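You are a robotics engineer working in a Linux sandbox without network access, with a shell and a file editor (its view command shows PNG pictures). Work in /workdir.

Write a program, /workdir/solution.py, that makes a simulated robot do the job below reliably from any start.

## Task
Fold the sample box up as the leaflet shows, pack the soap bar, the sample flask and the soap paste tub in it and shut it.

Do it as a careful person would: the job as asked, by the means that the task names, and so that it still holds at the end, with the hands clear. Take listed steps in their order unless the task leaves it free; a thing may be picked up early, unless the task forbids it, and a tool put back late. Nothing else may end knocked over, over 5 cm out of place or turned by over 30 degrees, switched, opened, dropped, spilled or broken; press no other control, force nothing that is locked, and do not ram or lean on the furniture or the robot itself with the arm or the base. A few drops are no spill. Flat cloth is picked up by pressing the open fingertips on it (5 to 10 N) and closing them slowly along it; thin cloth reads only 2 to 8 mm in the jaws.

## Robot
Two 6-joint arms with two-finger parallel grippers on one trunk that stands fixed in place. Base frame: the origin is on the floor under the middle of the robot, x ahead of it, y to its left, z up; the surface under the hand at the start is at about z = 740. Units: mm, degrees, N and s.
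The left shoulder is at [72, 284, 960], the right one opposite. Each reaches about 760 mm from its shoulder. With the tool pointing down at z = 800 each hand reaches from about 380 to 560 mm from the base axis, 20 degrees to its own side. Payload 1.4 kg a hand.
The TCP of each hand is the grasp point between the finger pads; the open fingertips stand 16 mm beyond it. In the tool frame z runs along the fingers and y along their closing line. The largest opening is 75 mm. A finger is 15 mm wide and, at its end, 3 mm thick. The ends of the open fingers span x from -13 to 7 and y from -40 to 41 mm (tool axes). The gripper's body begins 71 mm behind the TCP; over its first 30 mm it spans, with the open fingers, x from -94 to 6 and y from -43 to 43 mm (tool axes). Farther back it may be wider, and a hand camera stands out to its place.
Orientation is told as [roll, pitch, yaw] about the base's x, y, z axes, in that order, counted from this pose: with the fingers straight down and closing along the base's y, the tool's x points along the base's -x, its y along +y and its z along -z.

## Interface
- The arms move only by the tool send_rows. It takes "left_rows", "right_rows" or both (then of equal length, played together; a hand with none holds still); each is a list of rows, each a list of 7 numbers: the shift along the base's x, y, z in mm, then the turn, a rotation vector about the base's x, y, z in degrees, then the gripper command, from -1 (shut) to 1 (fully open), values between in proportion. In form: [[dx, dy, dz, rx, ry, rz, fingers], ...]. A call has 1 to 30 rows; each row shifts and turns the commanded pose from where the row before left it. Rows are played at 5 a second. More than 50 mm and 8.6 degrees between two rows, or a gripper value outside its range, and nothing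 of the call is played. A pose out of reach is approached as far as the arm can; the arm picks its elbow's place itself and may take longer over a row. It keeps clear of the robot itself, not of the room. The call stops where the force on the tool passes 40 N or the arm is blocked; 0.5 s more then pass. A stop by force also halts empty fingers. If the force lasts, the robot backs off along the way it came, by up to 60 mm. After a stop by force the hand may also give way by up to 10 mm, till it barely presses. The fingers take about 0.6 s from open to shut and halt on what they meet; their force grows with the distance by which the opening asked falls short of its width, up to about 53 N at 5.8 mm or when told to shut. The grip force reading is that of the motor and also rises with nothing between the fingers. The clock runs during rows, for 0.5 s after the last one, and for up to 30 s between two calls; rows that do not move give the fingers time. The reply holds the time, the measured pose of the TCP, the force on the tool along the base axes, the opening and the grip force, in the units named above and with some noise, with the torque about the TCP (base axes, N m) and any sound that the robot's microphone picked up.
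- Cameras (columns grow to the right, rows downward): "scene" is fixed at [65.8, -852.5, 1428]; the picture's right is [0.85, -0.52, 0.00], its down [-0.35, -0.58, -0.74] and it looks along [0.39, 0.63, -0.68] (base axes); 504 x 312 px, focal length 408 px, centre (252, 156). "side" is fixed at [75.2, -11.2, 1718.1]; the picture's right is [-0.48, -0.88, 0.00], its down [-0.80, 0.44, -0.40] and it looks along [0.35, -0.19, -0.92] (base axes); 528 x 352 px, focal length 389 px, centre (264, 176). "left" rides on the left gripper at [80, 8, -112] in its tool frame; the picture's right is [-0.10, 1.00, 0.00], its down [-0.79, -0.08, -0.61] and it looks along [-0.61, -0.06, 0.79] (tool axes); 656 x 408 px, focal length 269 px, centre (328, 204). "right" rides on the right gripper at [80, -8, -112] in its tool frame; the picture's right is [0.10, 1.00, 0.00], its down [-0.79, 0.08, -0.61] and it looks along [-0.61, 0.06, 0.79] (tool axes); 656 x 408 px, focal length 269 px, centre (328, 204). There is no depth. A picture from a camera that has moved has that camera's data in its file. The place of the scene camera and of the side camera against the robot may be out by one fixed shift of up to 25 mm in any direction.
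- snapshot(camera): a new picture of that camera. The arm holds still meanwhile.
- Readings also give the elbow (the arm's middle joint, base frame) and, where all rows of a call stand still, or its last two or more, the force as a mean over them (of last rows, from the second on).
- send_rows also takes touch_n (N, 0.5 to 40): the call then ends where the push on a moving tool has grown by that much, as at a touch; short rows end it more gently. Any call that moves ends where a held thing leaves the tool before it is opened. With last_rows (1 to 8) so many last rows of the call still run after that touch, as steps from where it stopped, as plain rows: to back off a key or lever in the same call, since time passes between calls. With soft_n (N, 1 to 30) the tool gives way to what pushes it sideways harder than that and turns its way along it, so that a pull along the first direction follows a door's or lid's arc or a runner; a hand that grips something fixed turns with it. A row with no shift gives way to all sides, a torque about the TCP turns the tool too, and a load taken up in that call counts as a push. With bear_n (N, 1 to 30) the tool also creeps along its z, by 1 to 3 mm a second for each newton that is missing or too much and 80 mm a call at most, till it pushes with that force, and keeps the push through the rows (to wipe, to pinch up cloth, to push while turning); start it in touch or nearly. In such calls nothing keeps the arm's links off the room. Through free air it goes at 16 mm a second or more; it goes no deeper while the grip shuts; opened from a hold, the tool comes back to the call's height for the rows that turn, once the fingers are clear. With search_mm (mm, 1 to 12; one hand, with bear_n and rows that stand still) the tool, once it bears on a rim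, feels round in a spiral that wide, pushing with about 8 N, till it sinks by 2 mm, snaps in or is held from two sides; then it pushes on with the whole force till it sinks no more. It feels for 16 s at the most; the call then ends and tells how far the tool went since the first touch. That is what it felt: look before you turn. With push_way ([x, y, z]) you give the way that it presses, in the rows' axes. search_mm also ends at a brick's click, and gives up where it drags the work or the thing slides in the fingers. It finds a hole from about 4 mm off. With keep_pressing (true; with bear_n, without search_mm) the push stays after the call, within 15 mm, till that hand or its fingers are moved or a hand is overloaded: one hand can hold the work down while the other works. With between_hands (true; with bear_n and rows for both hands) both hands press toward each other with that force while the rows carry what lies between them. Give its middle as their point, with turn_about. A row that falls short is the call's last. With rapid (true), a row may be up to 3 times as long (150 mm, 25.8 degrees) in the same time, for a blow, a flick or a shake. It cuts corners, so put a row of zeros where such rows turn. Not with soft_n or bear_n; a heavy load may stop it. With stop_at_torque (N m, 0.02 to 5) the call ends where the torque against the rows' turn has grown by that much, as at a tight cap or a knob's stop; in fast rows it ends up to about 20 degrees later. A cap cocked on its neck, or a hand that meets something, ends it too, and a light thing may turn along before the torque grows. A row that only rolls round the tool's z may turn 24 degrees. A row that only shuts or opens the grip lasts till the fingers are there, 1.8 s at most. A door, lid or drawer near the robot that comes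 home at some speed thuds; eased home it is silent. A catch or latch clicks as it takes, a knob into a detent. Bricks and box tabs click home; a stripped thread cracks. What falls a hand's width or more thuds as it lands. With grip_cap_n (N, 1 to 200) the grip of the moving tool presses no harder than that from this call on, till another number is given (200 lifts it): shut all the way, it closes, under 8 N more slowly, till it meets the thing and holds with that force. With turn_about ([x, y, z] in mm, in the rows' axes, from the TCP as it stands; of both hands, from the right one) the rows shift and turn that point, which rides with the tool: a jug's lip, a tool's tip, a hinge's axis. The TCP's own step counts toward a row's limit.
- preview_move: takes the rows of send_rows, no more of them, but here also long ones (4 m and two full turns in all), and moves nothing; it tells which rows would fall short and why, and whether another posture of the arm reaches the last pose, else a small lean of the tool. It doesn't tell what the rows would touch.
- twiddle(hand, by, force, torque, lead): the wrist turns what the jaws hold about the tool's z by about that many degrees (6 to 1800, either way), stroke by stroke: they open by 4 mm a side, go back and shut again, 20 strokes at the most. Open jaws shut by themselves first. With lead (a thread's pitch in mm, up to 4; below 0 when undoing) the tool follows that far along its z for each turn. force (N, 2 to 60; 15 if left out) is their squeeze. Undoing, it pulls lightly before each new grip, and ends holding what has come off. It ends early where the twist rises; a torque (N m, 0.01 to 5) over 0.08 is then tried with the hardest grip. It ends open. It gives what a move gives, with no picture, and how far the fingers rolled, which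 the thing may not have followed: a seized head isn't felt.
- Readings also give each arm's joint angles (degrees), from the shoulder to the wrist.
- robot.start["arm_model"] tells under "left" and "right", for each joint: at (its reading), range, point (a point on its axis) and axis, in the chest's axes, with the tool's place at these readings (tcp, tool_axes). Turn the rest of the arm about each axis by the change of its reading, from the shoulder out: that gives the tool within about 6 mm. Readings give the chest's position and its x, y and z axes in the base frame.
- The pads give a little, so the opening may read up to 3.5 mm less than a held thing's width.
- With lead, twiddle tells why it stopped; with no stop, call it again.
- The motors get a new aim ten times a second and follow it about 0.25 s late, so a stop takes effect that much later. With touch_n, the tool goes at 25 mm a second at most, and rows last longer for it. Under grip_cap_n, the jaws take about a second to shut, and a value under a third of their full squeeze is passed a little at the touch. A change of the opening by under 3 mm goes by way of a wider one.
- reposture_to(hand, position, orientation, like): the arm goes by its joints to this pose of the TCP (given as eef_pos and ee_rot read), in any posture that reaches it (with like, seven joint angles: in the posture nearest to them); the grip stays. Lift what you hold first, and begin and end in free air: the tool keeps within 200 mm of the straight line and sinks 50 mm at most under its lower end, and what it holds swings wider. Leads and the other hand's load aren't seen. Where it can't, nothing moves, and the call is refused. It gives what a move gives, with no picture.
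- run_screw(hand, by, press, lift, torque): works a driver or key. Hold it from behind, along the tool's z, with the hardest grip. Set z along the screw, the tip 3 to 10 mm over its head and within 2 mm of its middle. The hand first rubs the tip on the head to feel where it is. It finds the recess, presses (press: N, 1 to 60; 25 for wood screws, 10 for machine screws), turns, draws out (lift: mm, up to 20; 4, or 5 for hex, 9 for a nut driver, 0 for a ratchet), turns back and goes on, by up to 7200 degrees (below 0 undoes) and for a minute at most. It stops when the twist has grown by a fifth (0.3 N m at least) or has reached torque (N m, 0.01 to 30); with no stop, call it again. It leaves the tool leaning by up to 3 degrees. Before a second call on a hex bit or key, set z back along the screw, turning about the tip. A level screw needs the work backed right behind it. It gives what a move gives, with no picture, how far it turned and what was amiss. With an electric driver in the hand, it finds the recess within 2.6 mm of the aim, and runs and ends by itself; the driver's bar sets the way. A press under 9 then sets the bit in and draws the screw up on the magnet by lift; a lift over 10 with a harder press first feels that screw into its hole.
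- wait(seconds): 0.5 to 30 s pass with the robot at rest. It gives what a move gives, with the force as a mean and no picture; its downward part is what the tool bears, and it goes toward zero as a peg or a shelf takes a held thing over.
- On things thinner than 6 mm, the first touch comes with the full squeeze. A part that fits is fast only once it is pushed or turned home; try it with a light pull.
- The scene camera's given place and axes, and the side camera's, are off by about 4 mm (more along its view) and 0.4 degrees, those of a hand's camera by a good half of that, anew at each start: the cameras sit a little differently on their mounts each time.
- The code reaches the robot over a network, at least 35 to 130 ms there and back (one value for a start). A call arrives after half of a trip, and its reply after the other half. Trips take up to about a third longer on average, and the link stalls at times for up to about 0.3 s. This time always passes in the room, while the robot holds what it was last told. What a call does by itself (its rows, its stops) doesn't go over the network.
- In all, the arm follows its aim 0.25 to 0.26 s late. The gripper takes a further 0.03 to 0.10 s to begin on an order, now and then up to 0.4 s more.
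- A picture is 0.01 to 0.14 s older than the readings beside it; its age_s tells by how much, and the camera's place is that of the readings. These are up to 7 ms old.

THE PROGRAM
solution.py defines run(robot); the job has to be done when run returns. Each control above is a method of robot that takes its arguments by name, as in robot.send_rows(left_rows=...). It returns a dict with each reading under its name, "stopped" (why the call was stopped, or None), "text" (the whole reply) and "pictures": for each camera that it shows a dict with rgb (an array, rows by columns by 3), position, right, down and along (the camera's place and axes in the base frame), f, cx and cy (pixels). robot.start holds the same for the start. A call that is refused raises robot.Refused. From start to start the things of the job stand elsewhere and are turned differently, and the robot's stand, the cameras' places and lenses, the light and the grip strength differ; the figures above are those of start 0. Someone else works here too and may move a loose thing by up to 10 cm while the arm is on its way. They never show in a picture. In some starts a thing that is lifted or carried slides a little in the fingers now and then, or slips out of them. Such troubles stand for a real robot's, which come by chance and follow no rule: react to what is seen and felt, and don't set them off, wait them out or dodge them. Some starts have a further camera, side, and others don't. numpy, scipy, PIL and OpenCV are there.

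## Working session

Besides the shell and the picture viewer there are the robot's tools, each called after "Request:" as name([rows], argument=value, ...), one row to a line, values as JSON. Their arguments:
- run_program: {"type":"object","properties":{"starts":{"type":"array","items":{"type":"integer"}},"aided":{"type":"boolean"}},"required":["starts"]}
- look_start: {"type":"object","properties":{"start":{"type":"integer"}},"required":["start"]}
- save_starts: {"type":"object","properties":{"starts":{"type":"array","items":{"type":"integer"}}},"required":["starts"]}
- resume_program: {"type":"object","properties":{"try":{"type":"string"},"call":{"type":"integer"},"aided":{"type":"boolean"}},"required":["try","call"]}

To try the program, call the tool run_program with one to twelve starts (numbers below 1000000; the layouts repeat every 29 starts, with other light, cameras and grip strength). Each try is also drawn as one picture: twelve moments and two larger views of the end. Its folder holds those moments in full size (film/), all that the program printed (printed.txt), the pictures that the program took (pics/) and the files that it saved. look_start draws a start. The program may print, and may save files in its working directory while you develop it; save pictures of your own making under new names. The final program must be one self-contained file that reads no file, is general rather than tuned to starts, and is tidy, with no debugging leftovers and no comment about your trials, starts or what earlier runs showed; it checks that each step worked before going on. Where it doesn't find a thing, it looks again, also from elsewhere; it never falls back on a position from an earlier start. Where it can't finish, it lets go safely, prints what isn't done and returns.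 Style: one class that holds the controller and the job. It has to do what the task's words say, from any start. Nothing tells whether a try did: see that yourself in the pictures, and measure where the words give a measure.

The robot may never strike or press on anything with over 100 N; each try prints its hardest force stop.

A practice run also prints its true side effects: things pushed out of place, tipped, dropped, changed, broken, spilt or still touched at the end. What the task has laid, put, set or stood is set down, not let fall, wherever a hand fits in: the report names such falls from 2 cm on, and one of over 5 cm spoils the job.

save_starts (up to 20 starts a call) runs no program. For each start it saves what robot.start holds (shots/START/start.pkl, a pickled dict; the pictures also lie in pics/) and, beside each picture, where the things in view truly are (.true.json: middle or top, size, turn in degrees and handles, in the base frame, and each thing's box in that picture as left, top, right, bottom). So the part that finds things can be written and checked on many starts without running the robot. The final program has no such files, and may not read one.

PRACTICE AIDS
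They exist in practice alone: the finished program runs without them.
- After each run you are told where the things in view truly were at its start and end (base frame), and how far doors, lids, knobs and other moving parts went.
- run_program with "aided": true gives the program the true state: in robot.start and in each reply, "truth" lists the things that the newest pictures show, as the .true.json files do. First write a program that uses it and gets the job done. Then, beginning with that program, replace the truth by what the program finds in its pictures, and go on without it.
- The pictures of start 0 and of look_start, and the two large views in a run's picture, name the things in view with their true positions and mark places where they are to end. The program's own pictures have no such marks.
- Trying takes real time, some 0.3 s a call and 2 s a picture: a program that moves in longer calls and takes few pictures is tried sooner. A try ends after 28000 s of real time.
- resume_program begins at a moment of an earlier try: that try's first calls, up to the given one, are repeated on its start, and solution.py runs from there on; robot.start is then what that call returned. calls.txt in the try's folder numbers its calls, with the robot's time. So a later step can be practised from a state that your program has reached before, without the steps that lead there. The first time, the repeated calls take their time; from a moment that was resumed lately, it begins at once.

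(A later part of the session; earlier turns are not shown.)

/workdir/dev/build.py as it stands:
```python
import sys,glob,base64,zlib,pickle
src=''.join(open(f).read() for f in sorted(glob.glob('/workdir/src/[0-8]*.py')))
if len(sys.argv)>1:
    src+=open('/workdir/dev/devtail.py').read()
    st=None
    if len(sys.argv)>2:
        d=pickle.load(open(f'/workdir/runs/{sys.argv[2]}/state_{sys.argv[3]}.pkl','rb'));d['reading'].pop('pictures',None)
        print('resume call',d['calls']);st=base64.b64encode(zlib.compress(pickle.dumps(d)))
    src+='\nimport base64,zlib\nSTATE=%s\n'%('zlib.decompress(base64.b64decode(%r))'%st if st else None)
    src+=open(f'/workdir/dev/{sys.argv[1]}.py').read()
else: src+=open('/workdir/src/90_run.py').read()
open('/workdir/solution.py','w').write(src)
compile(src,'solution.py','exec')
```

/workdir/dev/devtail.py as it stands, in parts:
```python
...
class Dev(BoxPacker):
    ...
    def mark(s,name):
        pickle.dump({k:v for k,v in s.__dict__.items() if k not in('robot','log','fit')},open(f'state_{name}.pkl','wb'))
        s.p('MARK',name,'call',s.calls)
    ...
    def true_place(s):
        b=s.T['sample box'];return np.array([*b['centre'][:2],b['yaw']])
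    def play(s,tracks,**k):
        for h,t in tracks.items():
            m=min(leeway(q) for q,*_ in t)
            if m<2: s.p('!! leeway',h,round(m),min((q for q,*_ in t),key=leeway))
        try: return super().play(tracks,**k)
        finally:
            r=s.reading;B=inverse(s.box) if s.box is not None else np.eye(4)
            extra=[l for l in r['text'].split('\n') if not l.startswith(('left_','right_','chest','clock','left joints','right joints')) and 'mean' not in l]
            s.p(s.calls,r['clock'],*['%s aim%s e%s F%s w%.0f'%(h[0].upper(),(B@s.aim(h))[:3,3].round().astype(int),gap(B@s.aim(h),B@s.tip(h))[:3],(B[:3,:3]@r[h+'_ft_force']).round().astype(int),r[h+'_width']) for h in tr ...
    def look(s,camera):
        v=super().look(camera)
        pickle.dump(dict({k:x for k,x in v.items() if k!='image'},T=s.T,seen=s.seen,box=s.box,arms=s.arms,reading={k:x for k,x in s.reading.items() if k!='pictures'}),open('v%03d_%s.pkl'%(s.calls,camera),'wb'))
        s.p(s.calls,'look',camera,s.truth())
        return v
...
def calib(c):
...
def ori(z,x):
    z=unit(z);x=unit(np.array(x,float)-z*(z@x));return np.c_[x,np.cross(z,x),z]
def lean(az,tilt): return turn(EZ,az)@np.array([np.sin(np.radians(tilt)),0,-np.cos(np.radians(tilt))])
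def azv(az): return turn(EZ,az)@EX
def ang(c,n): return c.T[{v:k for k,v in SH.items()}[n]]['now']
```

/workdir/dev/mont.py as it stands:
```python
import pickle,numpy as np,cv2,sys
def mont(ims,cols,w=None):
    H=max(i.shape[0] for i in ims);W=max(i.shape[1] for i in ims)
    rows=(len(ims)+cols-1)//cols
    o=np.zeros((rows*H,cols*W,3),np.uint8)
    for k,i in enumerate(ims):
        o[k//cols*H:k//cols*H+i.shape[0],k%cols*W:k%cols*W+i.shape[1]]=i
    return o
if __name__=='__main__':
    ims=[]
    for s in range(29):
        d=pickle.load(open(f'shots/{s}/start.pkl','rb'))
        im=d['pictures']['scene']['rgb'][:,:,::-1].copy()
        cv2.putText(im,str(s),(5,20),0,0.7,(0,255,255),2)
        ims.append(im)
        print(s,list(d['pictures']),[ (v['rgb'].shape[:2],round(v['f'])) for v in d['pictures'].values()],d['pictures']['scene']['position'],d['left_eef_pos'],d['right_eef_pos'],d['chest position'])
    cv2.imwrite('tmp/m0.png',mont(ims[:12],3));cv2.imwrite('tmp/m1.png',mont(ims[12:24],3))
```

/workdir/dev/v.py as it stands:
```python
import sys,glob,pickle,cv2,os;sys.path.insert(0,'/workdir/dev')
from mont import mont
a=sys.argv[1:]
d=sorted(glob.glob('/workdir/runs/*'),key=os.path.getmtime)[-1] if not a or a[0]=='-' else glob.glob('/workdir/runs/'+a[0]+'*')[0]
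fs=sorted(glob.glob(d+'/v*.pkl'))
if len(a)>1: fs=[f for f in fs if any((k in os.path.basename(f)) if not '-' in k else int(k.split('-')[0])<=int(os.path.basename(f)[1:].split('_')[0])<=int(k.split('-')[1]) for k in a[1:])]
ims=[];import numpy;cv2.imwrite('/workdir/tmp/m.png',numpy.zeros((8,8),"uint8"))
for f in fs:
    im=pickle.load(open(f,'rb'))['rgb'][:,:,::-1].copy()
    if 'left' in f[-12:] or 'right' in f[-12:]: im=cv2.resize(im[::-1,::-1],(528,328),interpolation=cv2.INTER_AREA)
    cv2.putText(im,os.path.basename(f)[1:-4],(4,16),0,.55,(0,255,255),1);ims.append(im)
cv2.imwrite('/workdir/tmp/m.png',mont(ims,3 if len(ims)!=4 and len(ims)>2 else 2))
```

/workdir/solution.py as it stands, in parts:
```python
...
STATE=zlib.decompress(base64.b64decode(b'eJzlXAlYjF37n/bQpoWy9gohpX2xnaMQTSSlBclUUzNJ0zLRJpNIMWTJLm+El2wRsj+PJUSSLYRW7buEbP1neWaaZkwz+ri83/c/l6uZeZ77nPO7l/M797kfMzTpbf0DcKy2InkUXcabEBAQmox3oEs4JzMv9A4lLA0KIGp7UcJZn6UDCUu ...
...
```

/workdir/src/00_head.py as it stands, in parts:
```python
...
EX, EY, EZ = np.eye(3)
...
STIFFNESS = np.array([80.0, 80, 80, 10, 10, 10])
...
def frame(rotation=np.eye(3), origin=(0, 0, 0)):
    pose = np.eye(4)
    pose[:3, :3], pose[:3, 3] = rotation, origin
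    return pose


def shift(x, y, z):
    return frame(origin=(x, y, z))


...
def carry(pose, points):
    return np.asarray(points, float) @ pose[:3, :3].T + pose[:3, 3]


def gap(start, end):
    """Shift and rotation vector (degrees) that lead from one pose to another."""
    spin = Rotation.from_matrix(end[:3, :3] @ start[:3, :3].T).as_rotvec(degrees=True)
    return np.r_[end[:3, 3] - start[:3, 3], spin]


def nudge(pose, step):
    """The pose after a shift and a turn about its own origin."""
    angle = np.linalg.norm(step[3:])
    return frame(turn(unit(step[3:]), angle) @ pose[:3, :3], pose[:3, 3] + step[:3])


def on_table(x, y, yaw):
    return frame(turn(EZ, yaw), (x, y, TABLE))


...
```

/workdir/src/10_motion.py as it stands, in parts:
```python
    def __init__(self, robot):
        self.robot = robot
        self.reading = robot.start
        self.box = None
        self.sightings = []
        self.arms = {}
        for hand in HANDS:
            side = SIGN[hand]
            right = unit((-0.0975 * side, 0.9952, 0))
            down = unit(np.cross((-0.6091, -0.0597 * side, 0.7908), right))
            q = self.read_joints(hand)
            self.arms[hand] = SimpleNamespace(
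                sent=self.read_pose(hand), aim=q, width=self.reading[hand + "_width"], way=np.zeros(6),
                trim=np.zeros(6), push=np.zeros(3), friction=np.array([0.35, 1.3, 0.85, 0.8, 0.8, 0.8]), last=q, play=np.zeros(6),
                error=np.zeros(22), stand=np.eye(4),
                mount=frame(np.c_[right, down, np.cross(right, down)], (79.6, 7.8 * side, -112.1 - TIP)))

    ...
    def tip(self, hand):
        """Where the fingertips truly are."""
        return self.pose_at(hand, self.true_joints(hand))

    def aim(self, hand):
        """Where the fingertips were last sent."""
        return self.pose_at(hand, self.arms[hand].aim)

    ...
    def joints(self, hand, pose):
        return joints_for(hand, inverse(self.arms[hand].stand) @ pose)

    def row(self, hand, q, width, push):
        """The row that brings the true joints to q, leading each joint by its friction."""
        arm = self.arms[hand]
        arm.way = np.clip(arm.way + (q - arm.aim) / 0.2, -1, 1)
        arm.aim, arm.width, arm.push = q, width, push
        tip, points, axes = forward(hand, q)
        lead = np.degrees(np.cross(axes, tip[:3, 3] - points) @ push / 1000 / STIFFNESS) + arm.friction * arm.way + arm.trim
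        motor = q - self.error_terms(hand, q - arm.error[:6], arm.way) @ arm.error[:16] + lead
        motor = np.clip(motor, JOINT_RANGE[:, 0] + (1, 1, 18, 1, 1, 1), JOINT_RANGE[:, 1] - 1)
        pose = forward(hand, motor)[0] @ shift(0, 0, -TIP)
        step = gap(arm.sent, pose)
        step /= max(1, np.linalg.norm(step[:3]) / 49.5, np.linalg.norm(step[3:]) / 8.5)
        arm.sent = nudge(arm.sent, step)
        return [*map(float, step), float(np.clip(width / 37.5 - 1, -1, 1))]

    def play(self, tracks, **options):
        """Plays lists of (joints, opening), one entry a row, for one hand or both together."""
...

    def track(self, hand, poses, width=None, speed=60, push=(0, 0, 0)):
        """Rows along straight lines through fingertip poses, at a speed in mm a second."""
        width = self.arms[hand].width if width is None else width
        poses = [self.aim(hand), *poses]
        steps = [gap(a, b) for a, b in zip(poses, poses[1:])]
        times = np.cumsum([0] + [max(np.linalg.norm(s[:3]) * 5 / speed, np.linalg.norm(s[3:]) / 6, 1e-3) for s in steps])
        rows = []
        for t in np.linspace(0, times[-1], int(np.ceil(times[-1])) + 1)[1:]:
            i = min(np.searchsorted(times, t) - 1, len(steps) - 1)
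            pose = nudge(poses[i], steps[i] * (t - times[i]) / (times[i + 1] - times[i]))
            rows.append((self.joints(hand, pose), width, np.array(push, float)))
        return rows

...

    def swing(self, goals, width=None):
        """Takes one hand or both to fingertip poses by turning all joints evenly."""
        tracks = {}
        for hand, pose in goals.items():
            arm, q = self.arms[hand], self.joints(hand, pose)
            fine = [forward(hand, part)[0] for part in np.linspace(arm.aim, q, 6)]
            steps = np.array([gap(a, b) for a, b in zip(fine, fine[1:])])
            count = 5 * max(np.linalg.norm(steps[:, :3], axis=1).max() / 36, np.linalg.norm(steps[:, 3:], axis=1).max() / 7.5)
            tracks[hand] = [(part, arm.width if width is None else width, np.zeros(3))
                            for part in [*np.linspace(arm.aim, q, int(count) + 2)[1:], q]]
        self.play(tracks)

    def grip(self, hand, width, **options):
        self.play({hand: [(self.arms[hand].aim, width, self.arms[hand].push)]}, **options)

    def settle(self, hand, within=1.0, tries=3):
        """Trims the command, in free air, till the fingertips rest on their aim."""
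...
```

Request:
resume_program(try="018_start5", call=79, aided=true)

```text
start 5: the program ran to its end; ended at 380 s after 46 calls; force stops 0; side effects: sample box is still touched; sample box left side is still touched; picture: runs/019_start5/film.png
truly, at the start (base frame, mm): sample box middle [457.0, -90.0, 741.0], turned 2.0 degrees; soap bar middle [541.0, -378.0, 751.0], turned -41.0 degrees; sample box inside top [457.0, -88.0, 743.0], turned 2.0 degrees; sample flask middle [384.0, -492.0, 750.0], turned 165.0 degrees; soap paste tub middle [654.0, -486.0, 750.0], turned -129.0 degrees; sample box left back ear middle [337.0, 11.0, 741.0], turned to 0.0 degrees (shut 90.0, open 0.0); sample box left side middle [341.0, -95.0, 741.0], turned to 0.0 degrees (shut 90.0, open 0.0); sample box left lid wing middle [343.0, 116.0, 741.0], turned to 0.0 degrees (shut 90.0, open 0.0); sample box left front ear middle [345.0, -202.0, 741.0], turned to -0.0 degrees (shut 90.0, open 0.0); sample box back wall middle [453.0, 16.0, 741.0], turned to -0.0 degrees (shut 90.0, open 0.0); sample box lid middle [449.0, 117.0, 741.0], turned to 0.0 degrees (shut 90.0, open 0.0); sample box inner wall middle [463.0, -252.0, 741.0], turned to 0.0 degrees (shut 90.0, open 0.0); sample box wall top middle [462.0, -224.0, 741.0], turned to -0.0 degrees (shut 90.0, open 0.0); sample box front wall middle [461.0, -196.0, 741.0], turned to -0.0 degrees (shut 90.0, open 0.0); sample box lid flap middle [445.0, 213.0, 741.0], turned to 0.0 degrees (shut 90.0, open 0.0); sample box right back ear middle [569.0, 20.0, 741.0], turned to 0.0 degrees (shut 90.0, open 0.0)
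truly, at the end (base frame, mm): sample box middle [434.0, -83.0, 741.0], turned 3.0 degrees; soap bar middle [541.0, -378.0, 751.0], turned -41.0 degrees; sample box inside top [434.0, -81.0, 743.0], turned 3.0 degrees; sample flask middle [384.0, -492.0, 750.0], turned 165.0 degrees; soap paste tub middle [654.0, -486.0, 750.0], turned -129.0 degrees; sample box left side middle [323.0, -89.0, 756.0], turned to 34.9 degrees (shut 90.0, open 0.0); sample box left front ear middle [330.0, -197.0, 756.0], turned to 0.0 degrees (shut 90.0, open 0.0); sample box front wall middle [441.0, -189.0, 742.0], turned to 0.1 degrees (shut 90.0, open 0.0); sample box right side middle [550.0, -76.0, 742.0], turned to 1.0 degrees (shut 90.0, open 0.0); sample box back wall middle [428.0, 23.0, 741.0], turned to 0.0 degrees (shut 90.0, open 0.0); sample box wall top middle [443.0, -217.0, 742.0], turned to -0.0 degrees (shut 90.0, open 0.0); sample box right front ear middle [557.0, -183.0, 742.0], turned to 0.1 degrees (shut 90.0, open 0.0); sample box left back ear middle [317.0, 16.0, 756.0], turned to 0.1 degrees (shut 90.0, open 0.0); sample box right back ear middle [544.0, 30.0, 742.0], turned to 0.0 degrees (shut 90.0, open 0.0); sample box inner wall middle [444.0, -244.0, 742.0], turned to -0.0 degrees (shut 90.0, open 0.0); sample box lid middle [422.0, 124.0, 742.0], turned to -0.0 degrees (shut 90.0, open 0.0)
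truly, parts that move: sample box left back ear turns from 90 (shut) to 0 (open) degrees: 0 at the start, 0 to 0.1 on the way, 0.1 at the end; sample box left side turns from 90 (shut) to 0 (open) degrees: 0 at the start, -0.1 to 94.4 on the way, 34.9 at the end; sample box left lid wing turns from 90 (shut) to 0 (open) degrees: 0 at the start, 0 to 0 on the way, 0 at the end; sample box left front ear turns from 90 (shut) to 0 (open) degrees: -0 at the start, -0 to -0 on the way, 0 at the end; sample box back wall turns from 90 (shut) to 0 (open) degrees: -0 at the start, -0 to 0.8 on the way, 0 at the end; sample box lid turns from 90 (shut) to 0 (open) degrees: 0 at the start, -0.2 to 0.1 on the way, -0 at the end; sample box inner wall turns from 90 (shut) to 0 (open) degrees: 0 at the start, 0 to 0 on the way, -0 at the end; sample box wall top turns from 90 (shut) to 0 (open) degrees: -0 at the start, -0 to -0 on the way, -0 at the end
```

```bash
cd /workdir && dev/l | cut -c1-150; python3 dev/v.py -
```

```text
/workdir/runs/019_start5
80 212.5 R aim[-118  -45   29] e[-5.3 -2.4 -3.5] F[1 0 3] w0  Ls=47 Rs=1.2 box(435 -83 741 y3 t0)
81 213.7 R aim[-107  -45   37] e[4.7 3.9 5.1] F[-3  0 -5] w0  Ls=76.6 Rs=1.1 box(435 -83 741 y3 t0)
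82 214.9 R aim[-95 -45  40] e[3.8 3.2 5. ] F[-6 -2  1] w0  Ls=90.8 Rs=1.1 box(435 -83 741 y3 t0)
  wait 30 [2.2, -0.5, 6.2] [-3.7, -2.0, 0.7] Ls=94.4 Rs=1.1 box(435 -83 741 y3 t0)
84 246.6 R aim[-120  -45   27] e[-4.2 -1.1 -2.5] F[1 0 1] w0  Ls=54.8 Rs=1.1 box(435 -83 741 y3 t0)
85 247.7 R aim[-107  -45   37] e[8.9 6.  9.1] F[-2  0 -3] w0  Ls=82.6 Rs=1.1 box(435 -83 741 y3 t0)
86 249.0 R aim[-95 -45  40] e[13.3  5.3 13.3] F[-3 -2  2] w0  Ls=54.8 Rs=1.1 box(435 -83 741 y3 t0)
  wait 30 [0.9, 0.4, 7.4] [-1.2, -1.3, 1.9] Ls=54.7 Rs=1.1 box(435 -83 741 y3 t0)
  wait 30 [1.7, 0.0, 7.7] [0.1, -0.3, 1.3] Ls=54.7 Rs=1 box(435 -83 741 y3 t0)
89 311.4 R aim[-120  -45   27] e[0.9 1.8 2. ] F[ 2 -1  4] w0  Ls=37.9 Rs=1 box(435 -83 741 y3 t0)
90 312.5 R aim[-107  -45   37] e[15.2 11.1 15.9] F[-1  0 -2] w0  Ls=43.5 Rs=1 box(435 -83 741 y3 t0)
91 313.7 R aim[-95 -45  40] e[14.6  7.  14.6] F[-2 -1  2] w0  Ls=43.5 Rs=1 box(435 -83 741 y3 t0)
92 314.6 R aim[-85 -45  39] e[10.3  4.2  6.8] F[-2 -2  2] w0  Ls=43.5 Rs=1 box(435 -83 741 y3 t0)
93 315.6 R aim[-75 -45  36] e[5.8 3.8 3.3] F[-3 -2  2] w0  Ls=43.5 Rs=1 box(435 -83 741 y3 t0)
94 317.3 R aim[-120  -45   27] e[1.1 0.3 0.3] F[ 1 -1  4] w0  Ls=37.9 Rs=1 box(435 -83 741 y3 t0)
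95 318.5 R aim[-107  -45   37] e[13.5 12.  13.2] F[-1  1 -3] w0  Ls=43.5 Rs=1 box(435 -83 741 y3 t0)
96 319.6 R aim[-95 -45  40] e[15.5  7.1 14.8] F[-4 -2  2] w0  Ls=43.5 Rs=1 box(435 -83 741 y3 t0)
97 320.6 R aim[-85 -45  39] e[13.   6.6  9.4] F[-2 -2  2] w0  Ls=43.5 Rs=1 box(435 -83 741 y3 t0)
98 321.6 R aim[-75 -45  36] e[7.8 5.9 4. ] F[-3 -2  2] w0  Ls=43.5 Rs=1 box(435 -83 741 y3 t0)
  wait 10 [1.6, 0.9, 7.4] [-1.6, -0.7, 2.0] Ls=43.5 Rs=1 box(435 -83 741 y3 t0)
100 333.7 R aim[-120  -45   27] e[ 0.7  0.7 -0.5] F[1 0 4] w0  Ls=36.8 Rs=1 box(435 -83 741 y3 t0)
101 335.0 R aim[-101  -45   39] e[16.8  8.5 15.8] F[-1  1 -3] w0  Ls=43.5 Rs=1 box(435 -83 741 y3 t0)
102 336.2 R aim[-85 -45  39] e[10.5  4.   7.6] F[-3 -2  2] w0  Ls=43.5 Rs=1 box(434 -83 741 y3 t0)
103 337.1 R aim[-75 -45  36] e[6.7 3.7 3.2] F[-3 -1  3] w0  Ls=43.5 Rs=1 box(434 -83 741 y3 t0)
104 338.1 R aim[-67 -45  31] e[ 3.1  2.6 -2.2] F[-2 -2  2] w0  Ls=43.5 Rs=1 box(434 -83 741 y3 t0)
105 339.0 R aim[-60 -45  24] e[-3.2  1.5 -6.9] F[-3 -1  3] w0  Ls=43.5 Rs=1 box(434 -83 741 y3 t0)
106 look right Ls=43.5 Rs=1 box(434 -83 741 y3 t0)
107 341.0 R aim[-120  -45   27] e[ 0.7  0.6 -1.5] F[0 0 3] w0  Ls=35.6 Rs=1 box(434 -83 741 y3 t0)
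108 342.4 R aim[-101  -45   39] e[17.4 10.3 16.3] F[ 0  0 -2] w0  Ls=43.5 Rs=1 box(434 -83 741 y3 t0)
109 343.6 R aim[-85 -45  39] e[12.3  7.   8.8] F[-3 -3  2] w0  Ls=43.5 Rs=1 box(434 -83 741 y3 t0)
110 344.7 R aim[-69 -45  33] e[4.1 3.4 0.8] F[-3 -1  3] w0  Ls=43.5 Rs=1 box(434 -83 741 y3 t0)
111 345.9 R aim[-60 -45  24] e[-3.5 -0.3 -7. ] F[-3 -2  2] w0  Ls=43.5 Rs=1 box(434 -83 741 y3 t0)
112 346.8 R aim[-56 -45  15] e[ -9.8  -2.1 -11.5] F[-5 -1  5] w0  Ls=43.5 Rs=1 box(434 -83 741 y3 t0)
113 347.8 R aim[-54 -45   5] e[-7.1 -1.  -3.1] F[-8 -1 13] w0  Ls=43.5 Rs=1 box(434 -83 741 y3 t0)
114 look right Ls=43.5 Rs=1 box(434 -83 741 y3 t0)
115 350.0 R aim[-120  -45   27] e[ 0.3 -1.5 -1.1] F[1 0 2] w0  Ls=36 Rs=1 box(434 -83 741 y3 t0)
116 351.3 R aim[-101  -45   39] e[18.1 11.1 15. ] F[ 0  1 -3] w0  Ls=43.5 Rs=1 box(434 -83 741 y3 t0)
117 352.5 R aim[-85 -45  39] e[13.2  7.6  8.1] F[-3 -2  2] w0  Ls=43.5 Rs=1 box(434 -83 741 y3 t0)
118 353.7 R aim[-69 -45  33] e[4.7 3.6 0.3] F[-2 -2  2] w0  Ls=43.5 Rs=1 box(434 -83 741 y3 t0)
119 354.8 R aim[-60 -45  24] e[-4.2 -1.3 -7.3] F[-2 -2  2] w0  Ls=43.5 Rs=1 box(434 -83 741 y3 t0)
120 355.8 R aim[-56 -45  15] e[-10.2  -2.9 -11.3] F[-3 -1  4] w0  Ls=43.5 Rs=1 box(434 -83 741 y3 t0)
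121 356.7 R aim[-54 -45   5] e[-8.  -1.9 -2.9] F[-7 -1 13] w0  Ls=43.5 Rs=1 box(434 -83 741 y3 t0)
  wait 10 [2.1, 0.4, 7.1] [-6.8, -2.0, 10.5] Ls=43.5 Rs=1 box(435 -83 741 y3 t0)
123 369.4 R aim[-120  -45   27] e[-0.   0.9 -1.9] F[1 0 2] w0  Ls=34.9 Rs=1 box(435 -83 741 y3 t0)
  wait 10 [0.9, 0.4, 7.7] [-0.1, -0.5, 2.6] Ls=34.9 Rs=1 box(434 -83 741 y3 t0)
125 look right Ls=34.9 Rs=1 box(434 -83 741 y3 t0)
MARK d call 125
```

```bash
cd /workdir
python3 - <<'EOF'
import pickle,numpy as np
T=pickle.load(open('/workdir/dev/true.pkl','rb'))
print(T[0][3].keys())
for i,(x,y,yaw,t) in enumerate(T):
    L=[v for k,v in t.items() if 'leaflet' in k]
    o=''
    if L:
        l=L[0];c=np.array(l['centre'][:2]);o='leaflet %s yaw %s'%(c,l['yaw'])
    print(i,x,y,yaw,o,[ (k[5:8],v['centre'][:2]) for k,v in t.items() if k in('soap bar','sample flask','soap paste tub')])
EOF
```

```text
dict_keys(['sample box', 'soap bar', 'sample box inside', 'sample flask', 'soap paste tub', 'sample box inner wall', 'sample box wall top', 'sample box left back ear', 'sample box front wall', 'sample box back wall', 'sample box left lid wing', 'sample box lid', 'sample box right front ear', 'sample box left front ear', 'sample box left side', 'sample box lid flap'])
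0 324.2522849862602 -167.67720978212188 -3.7381292060410773  [('bar', [595.0, -374.0]), ('e f', [267.0, -493.0]), ('pas', [512.0, -540.0])]
1 328.3453864892602 129.11232862712586 52.15410042301787 leaflet [470. 357.] yaw -45.0 [('bar', [562.0, -18.0]), ('e f', [517.0, -173.0]), ('pas', [625.0, 111.0])]
2 228.01794118257948 268.5945183694486 84.68822981925629 leaflet [254. 585.] yaw 0.0 [('bar', [538.0, 206.0]), ('e f', [524.0, 420.0]), ('pas', [660.0, 254.0])]
3 432.10189178290005 200.67501555858863 21.45851609723705  [('bar', [463.0, -67.0]), ('e f', [383.0, -172.0]), ('pas', [563.0, -175.0])]
4 428.70542623970135 -103.40076559636958 -18.542120056348487  [('bar', [389.0, -431.0]), ('e f', [642.0, -351.0]), ('pas', [586.0, -465.0])]
5 456.8821978613705 -90.12168408225318 2.2140027797118647  [('bar', [541.0, -378.0]), ('e f', [384.0, -492.0]), ('pas', [654.0, -486.0])]
6 421.002605179422 28.438789602831797 45.8431169903023  [('bar', [612.0, -209.0]), ('e f', [637.0, -32.0]), ('pas', [725.0, -109.0])]
7 360.0492257180025 24.742244558723627 53.99871795176015  [('bar', [569.0, -195.0]), ('e f', [681.0, -124.0]), ('pas', [586.0, -77.0])]
8 256.51409368574036 110.23067271025594 47.66129740166371 leaflet [476. 354.] yaw -46.0 [('bar', [430.0, -91.0]), ('e f', [559.0, -25.0]), ('pas', [659.0, 131.0])]
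9 380.4372371158122 96.59191787552912 25.02858984829718  [('bar', [559.0, -159.0]), ('e f', [644.0, 64.0]), ('pas', [722.0, -128.0])]
10 354.03098145426696 188.8318871763457 29.37173632644687  [('bar', [334.0, -96.0]), ('e f', [525.0, -117.0]), ('pas', [391.0, -220.0])]
11 384.84512420028125 187.37620948397517 28.916933025168102  [('bar', [667.0, -128.0]), ('e f', [722.0, 85.0]), ('pas', [532.0, -83.0])]
12 281.88831883345694 277.5195918787373 75.97030974431337 leaflet [230. 584.] yaw 2.0 [('bar', [559.0, 212.0]), ('e f', [501.0, 527.0]), ('pas', [553.0, 344.0])]
13 370.5897085529861 12.937588433252333 48.279692024831014  [('bar', [613.0, -54.0]), ('e f', [569.0, -234.0]), ('pas', [706.0, -205.0])]
14 396.7754350508624 96.25365129414975 53.57640222672395  [('bar', [620.0, -12.0]), ('e f', [715.0, 77.0]), ('pas', [570.0, -130.0])]
15 306.8867167773321 123.74421892546366 41.63536915234965 leaflet [513. 393.] yaw -45.0 [('bar', [463.0, -77.0]), ('e f', [592.0, -172.0]), ('pas', [636.0, 44.0])]
16 363.32404298491707 38.55991144043172 52.421311295019855  [('bar', [631.0, 43.0]), ('e f', [640.0, -194.0]), ('pas', [600.0, -81.0])]
17 364.74428034216606 162.38485141018327 -6.309593170467046  [('bar', [348.0, -142.0]), ('e f', [590.0, -177.0]), ('pas', [454.0, -145.0])]
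18 424.34101754017 92.96857521060821 33.685588846984714  [('bar', [553.0, -139.0]), ('e f', [683.0, -185.0]), ('pas', [652.0, -53.0])]
19 384.2730861074024 180.74904745006566 37.947543414759025  [('bar', [526.0, -97.0]), ('e f', [717.0, 26.0]), ('pas', [593.0, -3.0])]
20 404.94969647717437 155.13211831681377 71.37186501726424  [('bar', [593.0, -159.0]), ('e f', [698.0, 40.0]), ('pas', [633.0, -55.0])]
21 404.3948164273484 35.9403843345585 53.6043048227513  [('bar', [557.0, -149.0]), ('e f', [682.0, -195.0]), ('pas', [607.0, -47.0])]
22 345.6457682779642 141.68659907114846 44.6574383133857 leaflet [467. 364.] yaw -47.0 [('bar', [455.0, -138.0]), ('e f', [534.0, -199.0]), ('pas', [542.0, -50.0])]
23 260.3913267085743 276.6864614835122 82.96732576204153 leaflet [230. 583.] yaw 1.0 [('bar', [607.0, 234.0]), ('e f', [651.0, 339.0]), ('pas', [580.0, 485.0])]
24 331.77578960326224 55.92528676011979 46.76863948993021  [('bar', [511.0, -238.0]), ('e f', [425.0, -152.0]), ('pas', [638.0, -5.0])]
25 342.7745704896312 123.19591694541546 61.36257243783552 leaflet [509. 385.] yaw -45.0 [('bar', [539.0, -21.0]), ('e f', [592.0, -128.0]), ('pas', [706.0, 205.0])]
26 283.89099033269997 325.5567723880468 95.60677927237968 leaflet [235. 591.] yaw 0.0 [('bar', [577.0, 224.0]), ('e f', [563.0, 330.0]), ('pas', [576.0, 433.0])]
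27 314.3943686051058 292.4356898965169 115.83816539600183  [('bar', [698.0, 214.0]), ('e f', [589.0, 255.0]), ('pas', [679.0, 355.0])]
28 433.6669184754005 187.5358147192294 43.57394927317611  [('bar', [607.0, 35.0]), ('e f', [643.0, -113.0]), ('pas', [447.0, -85.0])]
```

```bash
cd /workdir && python3 - <<'EOF'
s=open('src/10_motion.py').read()
a=s.index("    def track(");b=s.index("    def swing(")
s=s[:a]+'''    def track(self, hand, poses, width=None, speed=60, push=(0, 0, 0), at=0):
        """Rows along straight lines through fingertip poses, at a speed in mm a second.

        The push (N, at a place along the closing line) builds up evenly on the way.
        """
        arm = self.arms[hand]
        width, push = arm.width if width is None else width, np.r_[push, at]
        poses = [self.aim(hand), *poses]
        steps = [gap(a, b) for a, b in zip(poses, poses[1:])]
        times = np.cumsum([0] + [max(np.linalg.norm(s[:3]) * 5 / speed, np.linalg.norm(s[3:]) / min(6, speed / 8), 1e-3)
                                 for s in steps])
        count = np.ceil(max(times[-1], np.linalg.norm((push - arm.push)[:3]) / 4))
        rows = []
        for part in np.arange(1, count + 1) / count:
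            i = min(np.searchsorted(times, part * times[-1]) - 1, len(steps) - 1)
            pose = nudge(poses[i], steps[i] * (part * times[-1] - times[i]) / (times[i + 1] - times[i]))
            rows.append((self.joints(hand, pose), width, arm.push + part * (push - arm.push)))
        return rows

    def move(self, hand, *poses, width=None, speed=60, push=(0, 0, 0), at=0, **options):
        return self.play({hand: self.track(hand, poses or [self.aim(hand)], width, speed, push, at)}, **options)

'''+s[b:]
s=s.replace("push=np.zeros(3), friction","push=np.zeros(4), friction").replace("else width, np.zeros(3))","else width, np.zeros(4))")
s=s.replace("lead = np.degrees(np.cross(axes, tip[:3, 3] - points) @ push / 1000 / STIFFNESS)","lead = np.degrees(np.cross(axes, carry(tip, push[3] * EY) - points) @ push[:3] / 1000 / STIFFNESS)")
open('src/10_motion.py','w').write(s)
EOF
cat > dev/e9.py <<'EOF'
def run(robot):
    c=Dev(robot,STATE)
    if not STATE: calib(c)
    h='left'
    def Q(u,z,tilt,w,f,V=0):
        "f=-1: point is on the pad of the -u finger, +1: +u finger"
        R=ori(lean(0,tilt),azv(-90));s=np.sign(R[0,1])
        return c.box@frame(R,(u,V,z))@shift(0,-f*s*w/2,0)
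    s=np.sign(ori(lean(0,0),azv(-90))[0,1])
    for P,cap in ((15,8),(20,14),(12,5)):
        c.box=on_table(*c.true_place())
        w=64
        c.swing({h:Q(-83,40,2.5,w,1)},w)
        c.move(h,Q(-83,9,2.5,w,1),speed=30);c.settle(h,1.5)
        c.move(h,Q(-83,2.8,2.5,w,1),speed=20)
        c.move(h,push=(0,0,-P),at=s*20)
        c.look(h)
        c.grip(h,0,grip_cap_n=cap)
        w=c.reading[h+'_width']
        c.look(h)
        for t in (0,-3,-6,-10,-15,-22,-30,-40): c.move(h,Q(-83,2.8,t,w,1),push=(0,0,-P),at=s*w/2,speed=20)
        c.look(h)
        a=ang(c,'Ls')
        c.move(h,width=70,grip_cap_n=200)
        c.move(h,Q(-83,40,-20,70,1))
        if a>20: break
    c.mark('a')
EOF
python3 dev/build.py e9
```

```text
(no output)
```

Request:
run_program(starts=[7], aided=true)

```text
start 7: the program ran to its end; ended at 131 s after 86 calls; force stops 0; side effects: none; picture: runs/020_start7/film.png
truly, at the start (base frame, mm): sample box middle [360.0, 25.0, 741.0], turned 54.0 degrees; soap bar middle [569.0, -195.0, 751.0], turned 43.0 degrees; sample box inside top [359.0, 26.0, 743.0], turned 54.0 degrees; sample flask middle [681.0, -124.0, 750.0], turned -165.0 degrees; soap paste tub middle [586.0, -77.0, 750.0], turned 100.0 degrees; sample box back wall middle [274.0, 87.0, 741.0], turned to -0.0 degrees (shut 90.0, open 0.0); sample box lid middle [192.0, 146.0, 741.0], turned to 0.0 degrees (shut 90.0, open 0.0); sample box left front ear middle [379.0, -132.0, 741.0], turned to -0.0 degrees (shut 90.0, open 0.0); sample box left back ear middle [206.0, -7.0, 741.0], turned to 0.0 degrees (shut 90.0, open 0.0); sample box right back ear middle [343.0, 181.0, 741.0], turned to 0.0 degrees (shut 90.0, open 0.0); sample box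 left lid wing middle [128.0, 63.0, 741.0], turned to 0.0 degrees (shut 90.0, open 0.0); sample box right lid wing middle [252.0, 234.0, 741.0], turned to 0.0 degrees (shut 90.0, open 0.0); sample box left side middle [292.0, -69.0, 741.0], turned to 0.0 degrees (shut 90.0, open 0.0); sample box right side middle [428.0, 119.0, 741.0], turned to 0.0 degrees (shut 90.0, open 0.0); sample box lid flap middle [114.0, 203.0, 741.0], turned to 0.0 degrees (shut 90.0, open 0.0); sample box front wall middle [446.0, -38.0, 741.0], turned to -0.0 degrees (shut 90.0, open 0.0)
truly, at the end (base frame, mm): sample box middle [370.0, 78.0, 742.0], turned 58.0 degrees; soap bar middle [569.0, -195.0, 751.0], turned 43.0 degrees; sample box inside top [368.0, 79.0, 743.0], turned 58.0 degrees; sample flask middle [681.0, -124.0, 750.0], turned -165.0 degrees; soap paste tub middle [586.0, -77.0, 750.0], turned 100.0 degrees; sample box left side middle [308.0, -20.0, 742.0], turned to 0.2 degrees (shut 90.0, open 0.0); sample box left back ear middle [218.0, 36.0, 742.0], turned to 0.6 degrees (shut 90.0, open 0.0); sample box back wall middle [280.0, 135.0, 742.0], turned to -0.0 degrees (shut 90.0, open 0.0); sample box left front ear middle [398.0, -78.0, 742.0], turned to 0.4 degrees (shut 90.0, open 0.0); sample box front wall middle [460.0, 21.0, 742.0], turned to 0.0 degrees (shut 90.0, open 0.0); sample box wall top middle [483.0, 6.0, 742.0], turned to 0.0 degrees (shut 90.0, open 0.0); sample box inner wall middle [506.0, -9.0, 742.0], turned to -0.0 degrees (shut 90.0, open 0.0); sample box right side middle [432.0, 176.0, 742.0], turned to 0.1 degrees (shut 90.0, open 0.0); sample box left lid wing middle [135.0, 101.0, 742.0], turned to 0.1 degrees (shut 90.0, open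 0.0); sample box lid middle [195.0, 189.0, 741.0], turned to 0.0 degrees (shut 90.0, open 0.0); sample box right back ear middle [342.0, 232.0, 742.0], turned to 0.3 degrees (shut 90.0, open 0.0)
truly, parts that move: sample box back wall turns from 90 (shut) to 0 (open) degrees: -0 at the start, -0 to 0.2 on the way, -0 at the end; sample box lid turns from 90 (shut) to 0 (open) degrees: 0 at the start, -0.3 to 0 on the way, 0 at the end; sample box left front ear turns from 90 (shut) to 0 (open) degrees: -0 at the start, -0 to 0.4 on the way, 0.4 at the end; sample box left back ear turns from 90 (shut) to 0 (open) degrees: 0 at the start, 0 to 0.7 on the way, 0.6 at the end; sample box right back ear turns from 90 (shut) to 0 (open) degrees: 0 at the start, 0 to 0.3 on the way, 0.3 at the end; sample box left lid wing turns from 90 (shut) to 0 (open) degrees: 0 at the start, 0 to 0.1 on the way, 0.1 at the end; sample box right lid wing turns from 90 (shut) to 0 (open) degrees: 0 at the start, 0 to 0 on the way, 0 at the end; sample box left side turns from 90 (shut) to 0 (open) degrees: 0 at the start, 0 to 0.2 on the way, 0.2 at the end
```

```bash
cd /workdir && dev/l cal | cut -c1-150; python3 dev/v.py - 24-999
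```

```text
/workdir/runs/020_start7
!! leeway left -35 [  63.1   36.7   99.8   44.4   92.  -152.8]
24 49.1 L aim[-115    0   39] e[25.9  5.2  5.7] F[1 0 3] w64  box(360 25 741 y54 t0)
!! leeway left -35 [  63.1   37.3  100.1   43.4   92.  -152.8]
25 51.0 L aim[-115    0    8] e[28.5 12.1 -0.6] F[ 0 -1  2] w64  box(360 25 741 y54 t0)
!! leeway left -35 [  63.1   40.6  101.4   38.9   92.  -152.8]
26 51.9 L aim[-115    0    8] e[27.9 12.  -0.1] F[3 3 0] w64  box(360 25 741 y54 t0)
!! leeway left -35 [  63.1   40.6  101.4   38.9   92.  -152.8]
27 52.9 L aim[-115    0    8] e[27.5 10.2  1.6] F[3 5 1] w64  box(360 25 741 y54 t0)
!! leeway left -35 [  63.1   40.6  101.4   38.9   92.  -152.8]
28 53.9 L aim[-115    0    8] e[27.2  9.6 -0.2] F[0 0 2] w64  box(360 25 741 y54 t0)
!! leeway left -35 [  63.1   41.   101.5   38.3   92.  -152.8]
29 54.9 L aim[-115    0    1] e[27.1  9.5  4. ] F[0 1 4] w64  box(360 25 741 y54 t0)
!! leeway left -35 [  63.1   41.4  101.6   37.8   92.  -152.8]
30 56.3 L aim[-115    0    1] e[24.3 12.8  0.6] F[ 0  3 19] w64  box(360 25 741 y54 t0)
31 look left box(360 25 741 y54 t0)
!! leeway left -35 [  63.1   41.4  101.6   37.8   92.  -152.8]
32 61.2 L aim[-115    0    1] e[17.5  5.4 -0.6] F[ 0  1 17] w0  box(360 29 741 y54 t0)
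33 look left box(360 29 741 y54 t0)
!! leeway left -40 [  57.7   38.3  107.1   34.3   89.7 -158.2]
34 63.5 L aim[-83   0   3] e[ 3.  10.  -2.4] F[-7  0 12] w0  box(364 43 741 y55 t0)
!! leeway left -42 [  56.3   37.6  108.6   32.5   86.9 -159.6]
35 64.5 L aim[-83   0   3] e[ 7.6 11.  -2.6] F[-6 -2 12] w0  box(366 48 741 y56 t0)
!! leeway left -43 [  54.9   37.   109.9   30.9   84.  -160.9]
36 65.5 L aim[-83   0   3] e[ 8.9 11.3 -2.5] F[-6 -2 12] w0  box(366 49 741 y56 t0)
!! leeway left -45 [  53.    36.5  111.5   28.8   80.1 -162.6]
37 66.5 L aim[-83   0   3] e[ 9.7 11.6 -2.5] F[-7 -1 13] w0  box(366 50 741 y56 t0)
!! leeway left -47 [  50.6   36.2  113.2   26.5   75.2 -164.8]
38 67.8 L aim[-83   0   3] e[10.3 12.  -2.7] F[-6 -2 12] w0  box(366 50 741 y56 t0)
!! leeway left -50 [  47.3   36.5  115.    23.7   68.1 -167.7]
39 69.0 L aim[-83   0   3] e[10.5 13.4 -3.5] F[-5  1 21] w0  box(366 50 741 y56 t0)
!! leeway left -53 [  43.7   37.9  116.2   21.3   59.9 -171. ]
40 70.4 L aim[-83   0   3] e[10.5 14.  -4.1] F[-4  1 23] w0  box(366 50 741 y56 t0)
!! leeway left -57 [  39.4   41.   116.4   19.4   49.7 -175.4]
41 71.8 L aim[-83   0   3] e[11.1 13.8 -4.4] F[-3  3 26] w0  box(366 50 741 y56 t0)
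42 look left box(366 50 741 y56 t0)
!! leeway left -57 [  39.4   41.   116.4   19.4   49.7 -175.4]
43 73.3 L aim[-83   0   3] e[  7.4 -15.3  14.5] F[ 0  0 16] w70  box(366 50 741 y56 t0)
!! leeway left -54 [  42.1   37.8  116.6   20.9   53.9 -172.3]
44 74.9 L aim[-116    0   52] e[ 25.1  10.7 -10.7] F[ 1  0 -2] w70  box(364 52 741 y56 t0)
!! leeway left -41 [  55.1   30.9  109.2   35.2   76.  -159.5]
45 76.5 L aim[-115    0   39] e[26.7  8.   1.2] F[2 5 1] w64  box(364 52 741 y56 t0)
!! leeway left -35 [  60.6   34.2  105.6   41.1   91.9 -153.3]
46 78.3 L aim[-115    0    8] e[27.4  8.1  0.4] F[ 0 -1  2] w64  box(364 52 741 y56 t0)
!! leeway left -35 [  60.6   37.7  106.8   36.3   91.9 -153.3]
47 79.3 L aim[-115    0    8] e[28.1  9.5 -1.1] F[-2 -4 -2] w64  box(364 52 741 y56 t0)
!! leeway left -35 [  60.6   37.7  106.8   36.3   91.9 -153.3]
48 80.3 L aim[-115    0    8] e[29.  12.6 -1.7] F[-1 -5 -2] w64  box(364 52 741 y56 t0)
!! leeway left -35 [  60.6   37.7  106.8   36.3   91.9 -153.3]
49 81.3 L aim[-115    0    8] e[27.4 11.   0.5] F[ 0  1 -2] w64  box(364 52 741 y56 t0)
!! leeway left -35 [  60.6   38.1  106.9   35.8   91.9 -153.3]
50 82.3 L aim[-115    0    1] e[23.7  6.6  5.5] F[1 0 2] w64  box(364 52 741 y56 t0)
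!! leeway left -35 [  60.6   38.6  107.    35.2   91.9 -153.3]
51 83.9 L aim[-115    0    1] e[20.5 11.  -0.7] F[ 2  4 23] w64  box(364 52 742 y56 t0)
52 look left box(364 52 742 y56 t0)
!! leeway left -35 [  60.6   38.6  107.    35.2   91.9 -153.3]
53 89.5 L aim[-115    0    1] e[14.7  8.8 -1.5] F[-1  0 20] w0  Lbe=0.7 box(363 54 741 y56 t0)
54 look left Lbe=0.7 box(363 54 741 y56 t0)
!! leeway left -41 [  54.8   35.6  112.2   32.    89.7 -159.1]
55 91.8 L aim[-83   0   3] e[-1.2 15.8 -4.3] F[-7 -3 13] w0  Lbe=0.7 box(367 66 741 y57 t0)
!! leeway left -42 [  53.4   34.9  113.5   30.3   86.9 -160.5]
56 92.8 L aim[-83   0   3] e[ 5.3 16.9 -4.3] F[-9 -3 14] w0  Lbe=0.7 box(369 73 741 y57 t0)
!! leeway left -44 [  51.9   34.4  114.7   28.7   84.  -161.9]
57 93.8 L aim[-83   0   3] e[ 6.5 17.3 -4.2] F[-7 -2 15] w0  Lbe=0.7 box(369 74 741 y57 t0)
!! leeway left -46 [  49.9   34.   116.2   26.8   80.1 -163.7]
58 94.8 L aim[-83   0   3] e[ 7.9 17.7 -4.4] F[-8 -2 16] w0  Lbe=0.7 box(369 75 741 y57 t0)
!! leeway left -48 [  47.4   33.8  117.7   24.7   75.1 -166. ]
59 95.9 L aim[-83   0   3] e[10.  18.3 -4.3] F[-7 -2 16] w0  Lbe=0.7 box(370 77 741 y58 t0)
!! leeway left -51 [  43.9   34.3  119.2   22.2   68.  -169.2]
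60 97.1 L aim[-83   0   3] e[ 9.7 19.5 -6.3] F[-7  1 25] w0  Lbe=0.7 box(370 77 741 y58 t0)
!! leeway left -55 [  40.1   35.9  120.1   20.2   59.8 -172.8]
61 98.5 L aim[-83   0   3] e[10.  20.3 -8.3] F[-7  0 27] w0  Lbe=0.7 box(370 77 741 y58 t0)
!! leeway left -60 [  35.6   39.4  120.    19.    49.6 -177.7]
62 100.2 L aim[-83   0   3] e[11.3 20.1 -8.5] F[-4  3 28] w0  Lbe=0.7 box(370 77 741 y58 t0)
63 look left Lbe=0.7 box(370 77 741 y58 t0)
!! leeway left -60 [  35.6   39.4  120.    19.    49.6 -177.7]
64 101.9 L aim[-83   0   3] e[ 11.2 -10.1  13.7] F[ 0  1 16] w70  Lbe=0.7 box(370 77 741 y58 t0)
!! leeway left -56 [  38.5   35.9  120.3   20.2   53.8 -174.3]
65 103.5 L aim[-116    0   52] e[25.   8.7 -6.3] F[-1  0 -2] w70  Lbe=0.7 box(369 78 741 y58 t0)
!! leeway left -43 [  52.1   28.2  113.8   33.6   75.9 -160.5]
66 105.1 L aim[-115    0   39] e[26.8  9.3  3.3] F[2 3 1] w64  Lbe=0.7 box(369 78 741 y58 t0)
!! leeway left -36 [  57.7   31.5  110.1   39.1   92.  -154.2]
67 106.9 L aim[-115    0    8] e[27.1 10.7  2.7] F[ 1 -1  2] w64  Lbe=0.7 box(369 78 741 y58 t0)
!! leeway left -36 [  57.7   35.2  111.4   34.2   92.  -154.1]
68 107.9 L aim[-115    0    8] e[26.4  5.5  2.4] F[2 3 1] w64  Lbe=0.7 box(369 78 741 y58 t0)
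!! leeway left -36 [  57.7   35.2  111.4   34.2   92.  -154.1]
69 108.9 L aim[-115    0    8] e[28.4 10.8  1.2] F[-2 -4 -2] w64  Lbe=0.7 box(369 78 741 y58 t0)
!! leeway left -36 [  57.7   35.2  111.4   34.2   92.  -154.1]
70 109.9 L aim[-115    0    8] e[27.2 11.1  0.6] F[-1 -4 -2] w64  Lbe=0.7 box(369 78 741 y58 t0)
!! leeway left -36 [  57.7   35.7  111.5   33.6   92.  -154.1]
71 110.8 L aim[-115    0    1] e[26.1 11.3  3.5] F[1 1 4] w64  Lbe=0.7 box(369 78 741 y58 t0)
!! leeway left -36 [  57.8   36.2  111.6   33.1   92.  -154.1]
72 112.1 L aim[-115    0    1] e[24.1 14.   1.3] F[ 1  3 16] w64  Lbe=0.7 box(369 78 742 y58 t0)
73 look left Lbe=0.7 box(369 78 742 y58 t0)
!! leeway left -36 [  57.8   36.2  111.6   33.1   92.  -154.1]
74 117.8 L aim[-115    0    1] e[17.5  9.3  0.1] F[ 0 -1 14] w40  Lbe=0.7 box(369 79 741 y58 t0)
75 look left Lbe=0.7 box(369 79 741 y58 t0)
!! leeway left -39 [  54.8   34.5  114.3   31.    89.7 -157.1]
76 119.9 L aim[-103    0    3] e[16.7 15.7 -1. ] F[-4 -2 10] w17  Lbe=0.7 box(370 78 741 y58 t0)
!! leeway left -41 [  53.4   33.6  115.7   29.4   86.9 -158.5]
77 120.9 L aim[-103    0    4] e[21.9 19.6 -2.2] F[-4 -3 10] w0  Lbe=0.6 box(370 77 741 y58 t0)
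!! leeway left -42 [  51.9   32.8  117.    27.9   84.  -159.9]
78 121.9 L aim[-103    0    5] e[22.2 19.7 -3.2] F[-5 -1 10] w0  Lbe=0.6 box(370 77 741 y58 t0)
!! leeway left -44 [  49.8   32.   118.5   26.1   80.2 -161.8]
79 122.9 L aim[-103    0    6] e[22.5 20.1 -4.3] F[-4 -3 10] w0  Lbe=0.6 box(370 77 741 y58 t0)
!! leeway left -46 [  47.2   31.5  120.2   24.    75.2 -164.2]
80 123.9 L aim[-103    0    8] e[22.4 20.1 -6.2] F[-4 -2 11] w0  Lbe=0.6 box(370 77 741 y58 t0)
!! leeway left -49 [  43.5   31.5  122.    21.7   68.1 -167.5]
81 125.2 L aim[-102    0   10] e[22.  20.7 -8.9] F[-3 -1 11] w0  Lbe=0.6 box(370 77 741 y58 t0)
!! leeway left -53 [  39.3   32.5  123.1   19.9   59.9 -171.4]
82 126.6 L aim[-100    0   13] e[ 20.6  20.  -11.2] F[-3  1 19] w0  Lbe=0.6 box(370 77 741 y58 t0)
!! leeway left -59 [  34.4   35.4  123.2   19.1   49.7 -176.7]
83 128.1 L aim[-98   0  16] e[ 19.1  20.  -14.1] F[ 0  3 21] w0  Lbe=0.6 box(370 77 741 y58 t0)
84 look left Lbe=0.6 box(370 77 741 y58 t0)
!! leeway left -59 [  34.4   35.4  123.2   19.1   49.7 -176.7]
85 129.4 L aim[-98   0  16] e[12.4 -0.2  0.8] F[-1  3 13] w69  Lbe=0.6 box(370 77 741 y58 t0)
!! leeway left -55 [  37.4   31.8  123.2   21.    54.8 -173.3]
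86 130.8 L aim[-116    0   52] e[26.4 11.7 -8.8] F[ 0  0 -2] w70  Lbe=0.6 box(370 78 742 y58 t0)
MARK a call 86
```

```bash
cd /workdir && sed -i 's/azv(-90)/azv(90)/g' dev/e9.py && python3 - <<'EOF'
s=open('dev/devtail.py').read()
s=s.replace("""key=leeway))
""","""key=leeway))
            assert m>-5
""")
open('dev/devtail.py','w').write(s)
EOF
python3 dev/build.py e9 020_start7 cal
```

```text
resume call 23
```

Request:
resume_program(try="020_start7", call=23, aided=true)

```text
start 7: the program ran to its end; ended at 127 s after 63 calls; force stops 0; side effects: none; picture: runs/021_start7/film.png
truly, at the start (base frame, mm): sample box middle [360.0, 25.0, 741.0], turned 54.0 degrees; soap bar middle [569.0, -195.0, 751.0], turned 43.0 degrees; sample box inside top [359.0, 26.0, 743.0], turned 54.0 degrees; sample flask middle [681.0, -124.0, 750.0], turned -165.0 degrees; soap paste tub middle [586.0, -77.0, 750.0], turned 100.0 degrees; sample box back wall middle [274.0, 87.0, 741.0], turned to -0.0 degrees (shut 90.0, open 0.0); sample box lid middle [192.0, 146.0, 741.0], turned to 0.0 degrees (shut 90.0, open 0.0); sample box left front ear middle [379.0, -132.0, 741.0], turned to -0.0 degrees (shut 90.0, open 0.0); sample box left back ear middle [206.0, -7.0, 741.0], turned to 0.0 degrees (shut 90.0, open 0.0); sample box right back ear middle [343.0, 181.0, 741.0], turned to 0.0 degrees (shut 90.0, open 0.0); sample box left lid wing middle [128.0, 63.0, 741.0], turned to 0.0 degrees (shut 90.0, open 0.0); sample box right lid wing middle [252.0, 234.0, 741.0], turned to 0.0 degrees (shut 90.0, open 0.0); sample box left side middle [292.0, -69.0, 741.0], turned to 0.0 degrees (shut 90.0, open 0.0); sample box right side middle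 [428.0, 119.0, 741.0], turned to 0.0 degrees (shut 90.0, open 0.0); sample box lid flap middle [114.0, 203.0, 741.0], turned to 0.0 degrees (shut 90.0, open 0.0); sample box front wall middle [446.0, -38.0, 741.0], turned to -0.0 degrees (shut 90.0, open 0.0)
truly, at the end (base frame, mm): sample box middle [384.0, 73.0, 741.0], turned 58.0 degrees; soap bar middle [569.0, -195.0, 751.0], turned 43.0 degrees; sample box inside top [383.0, 74.0, 743.0], turned 58.0 degrees; sample flask middle [681.0, -124.0, 750.0], turned -165.0 degrees; soap paste tub middle [586.0, -77.0, 750.0], turned 100.0 degrees; sample box left side middle [322.0, -25.0, 742.0], turned to 0.0 degrees (shut 90.0, open 0.0); sample box left back ear middle [233.0, 31.0, 742.0], turned to 0.7 degrees (shut 90.0, open 0.0); sample box left front ear middle [413.0, -83.0, 742.0], turned to 0.4 degrees (shut 90.0, open 0.0); sample box back wall middle [294.0, 130.0, 742.0], turned to 0.0 degrees (shut 90.0, open 0.0); sample box front wall middle [474.0, 16.0, 742.0], turned to 0.0 degrees (shut 90.0, open 0.0); sample box wall top middle [498.0, 1.0, 742.0], turned to 0.0 degrees (shut 90.0, open 0.0); sample box left lid wing middle [150.0, 96.0, 742.0], turned to 0.3 degrees (shut 90.0, open 0.0); sample box inner wall middle [521.0, -14.0, 742.0], turned to 0.0 degrees (shut 90.0, open 0.0); sample box lid middle [209.0, 184.0, 742.0], turned to -0.0 degrees (shut 90.0, open 0.0); sample box right side middle [446.0, 171.0, 742.0], turned to 0.1 degrees (shut 90.0, open 0.0); sample box right back ear middle [357.0, 227.0, 742.0], turned to 0.2 degrees (shut 90.0, open 0.0)
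truly, parts that move: sample box back wall turns from 90 (shut) to 0 (open) degrees: -0 at the start, -0 to 0.1 on the way, 0 at the end; sample box lid turns from 90 (shut) to 0 (open) degrees: 0 at the start, -0.1 to 0.2 on the way, -0 at the end; sample box left front ear turns from 90 (shut) to 0 (open) degrees: -0 at the start, -0 to 0.4 on the way, 0.4 at the end; sample box left back ear turns from 90 (shut) to 0 (open) degrees: 0 at the start, 0 to 0.7 on the way, 0.7 at the end; sample box right back ear turns from 90 (shut) to 0 (open) degrees: 0 at the start, 0 to 0.2 on the way, 0.2 at the end; sample box left lid wing turns from 90 (shut) to 0 (open) degrees: 0 at the start, 0 to 0.3 on the way, 0.3 at the end; sample box right lid wing turns from 90 (shut) to 0 (open) degrees: 0 at the start, 0 to 0 on the way, 0 at the end; sample box left side turns from 90 (shut) to 0 (open) degrees: 0 at the start, -2.3 to 9.9 on the way, 0 at the end
```

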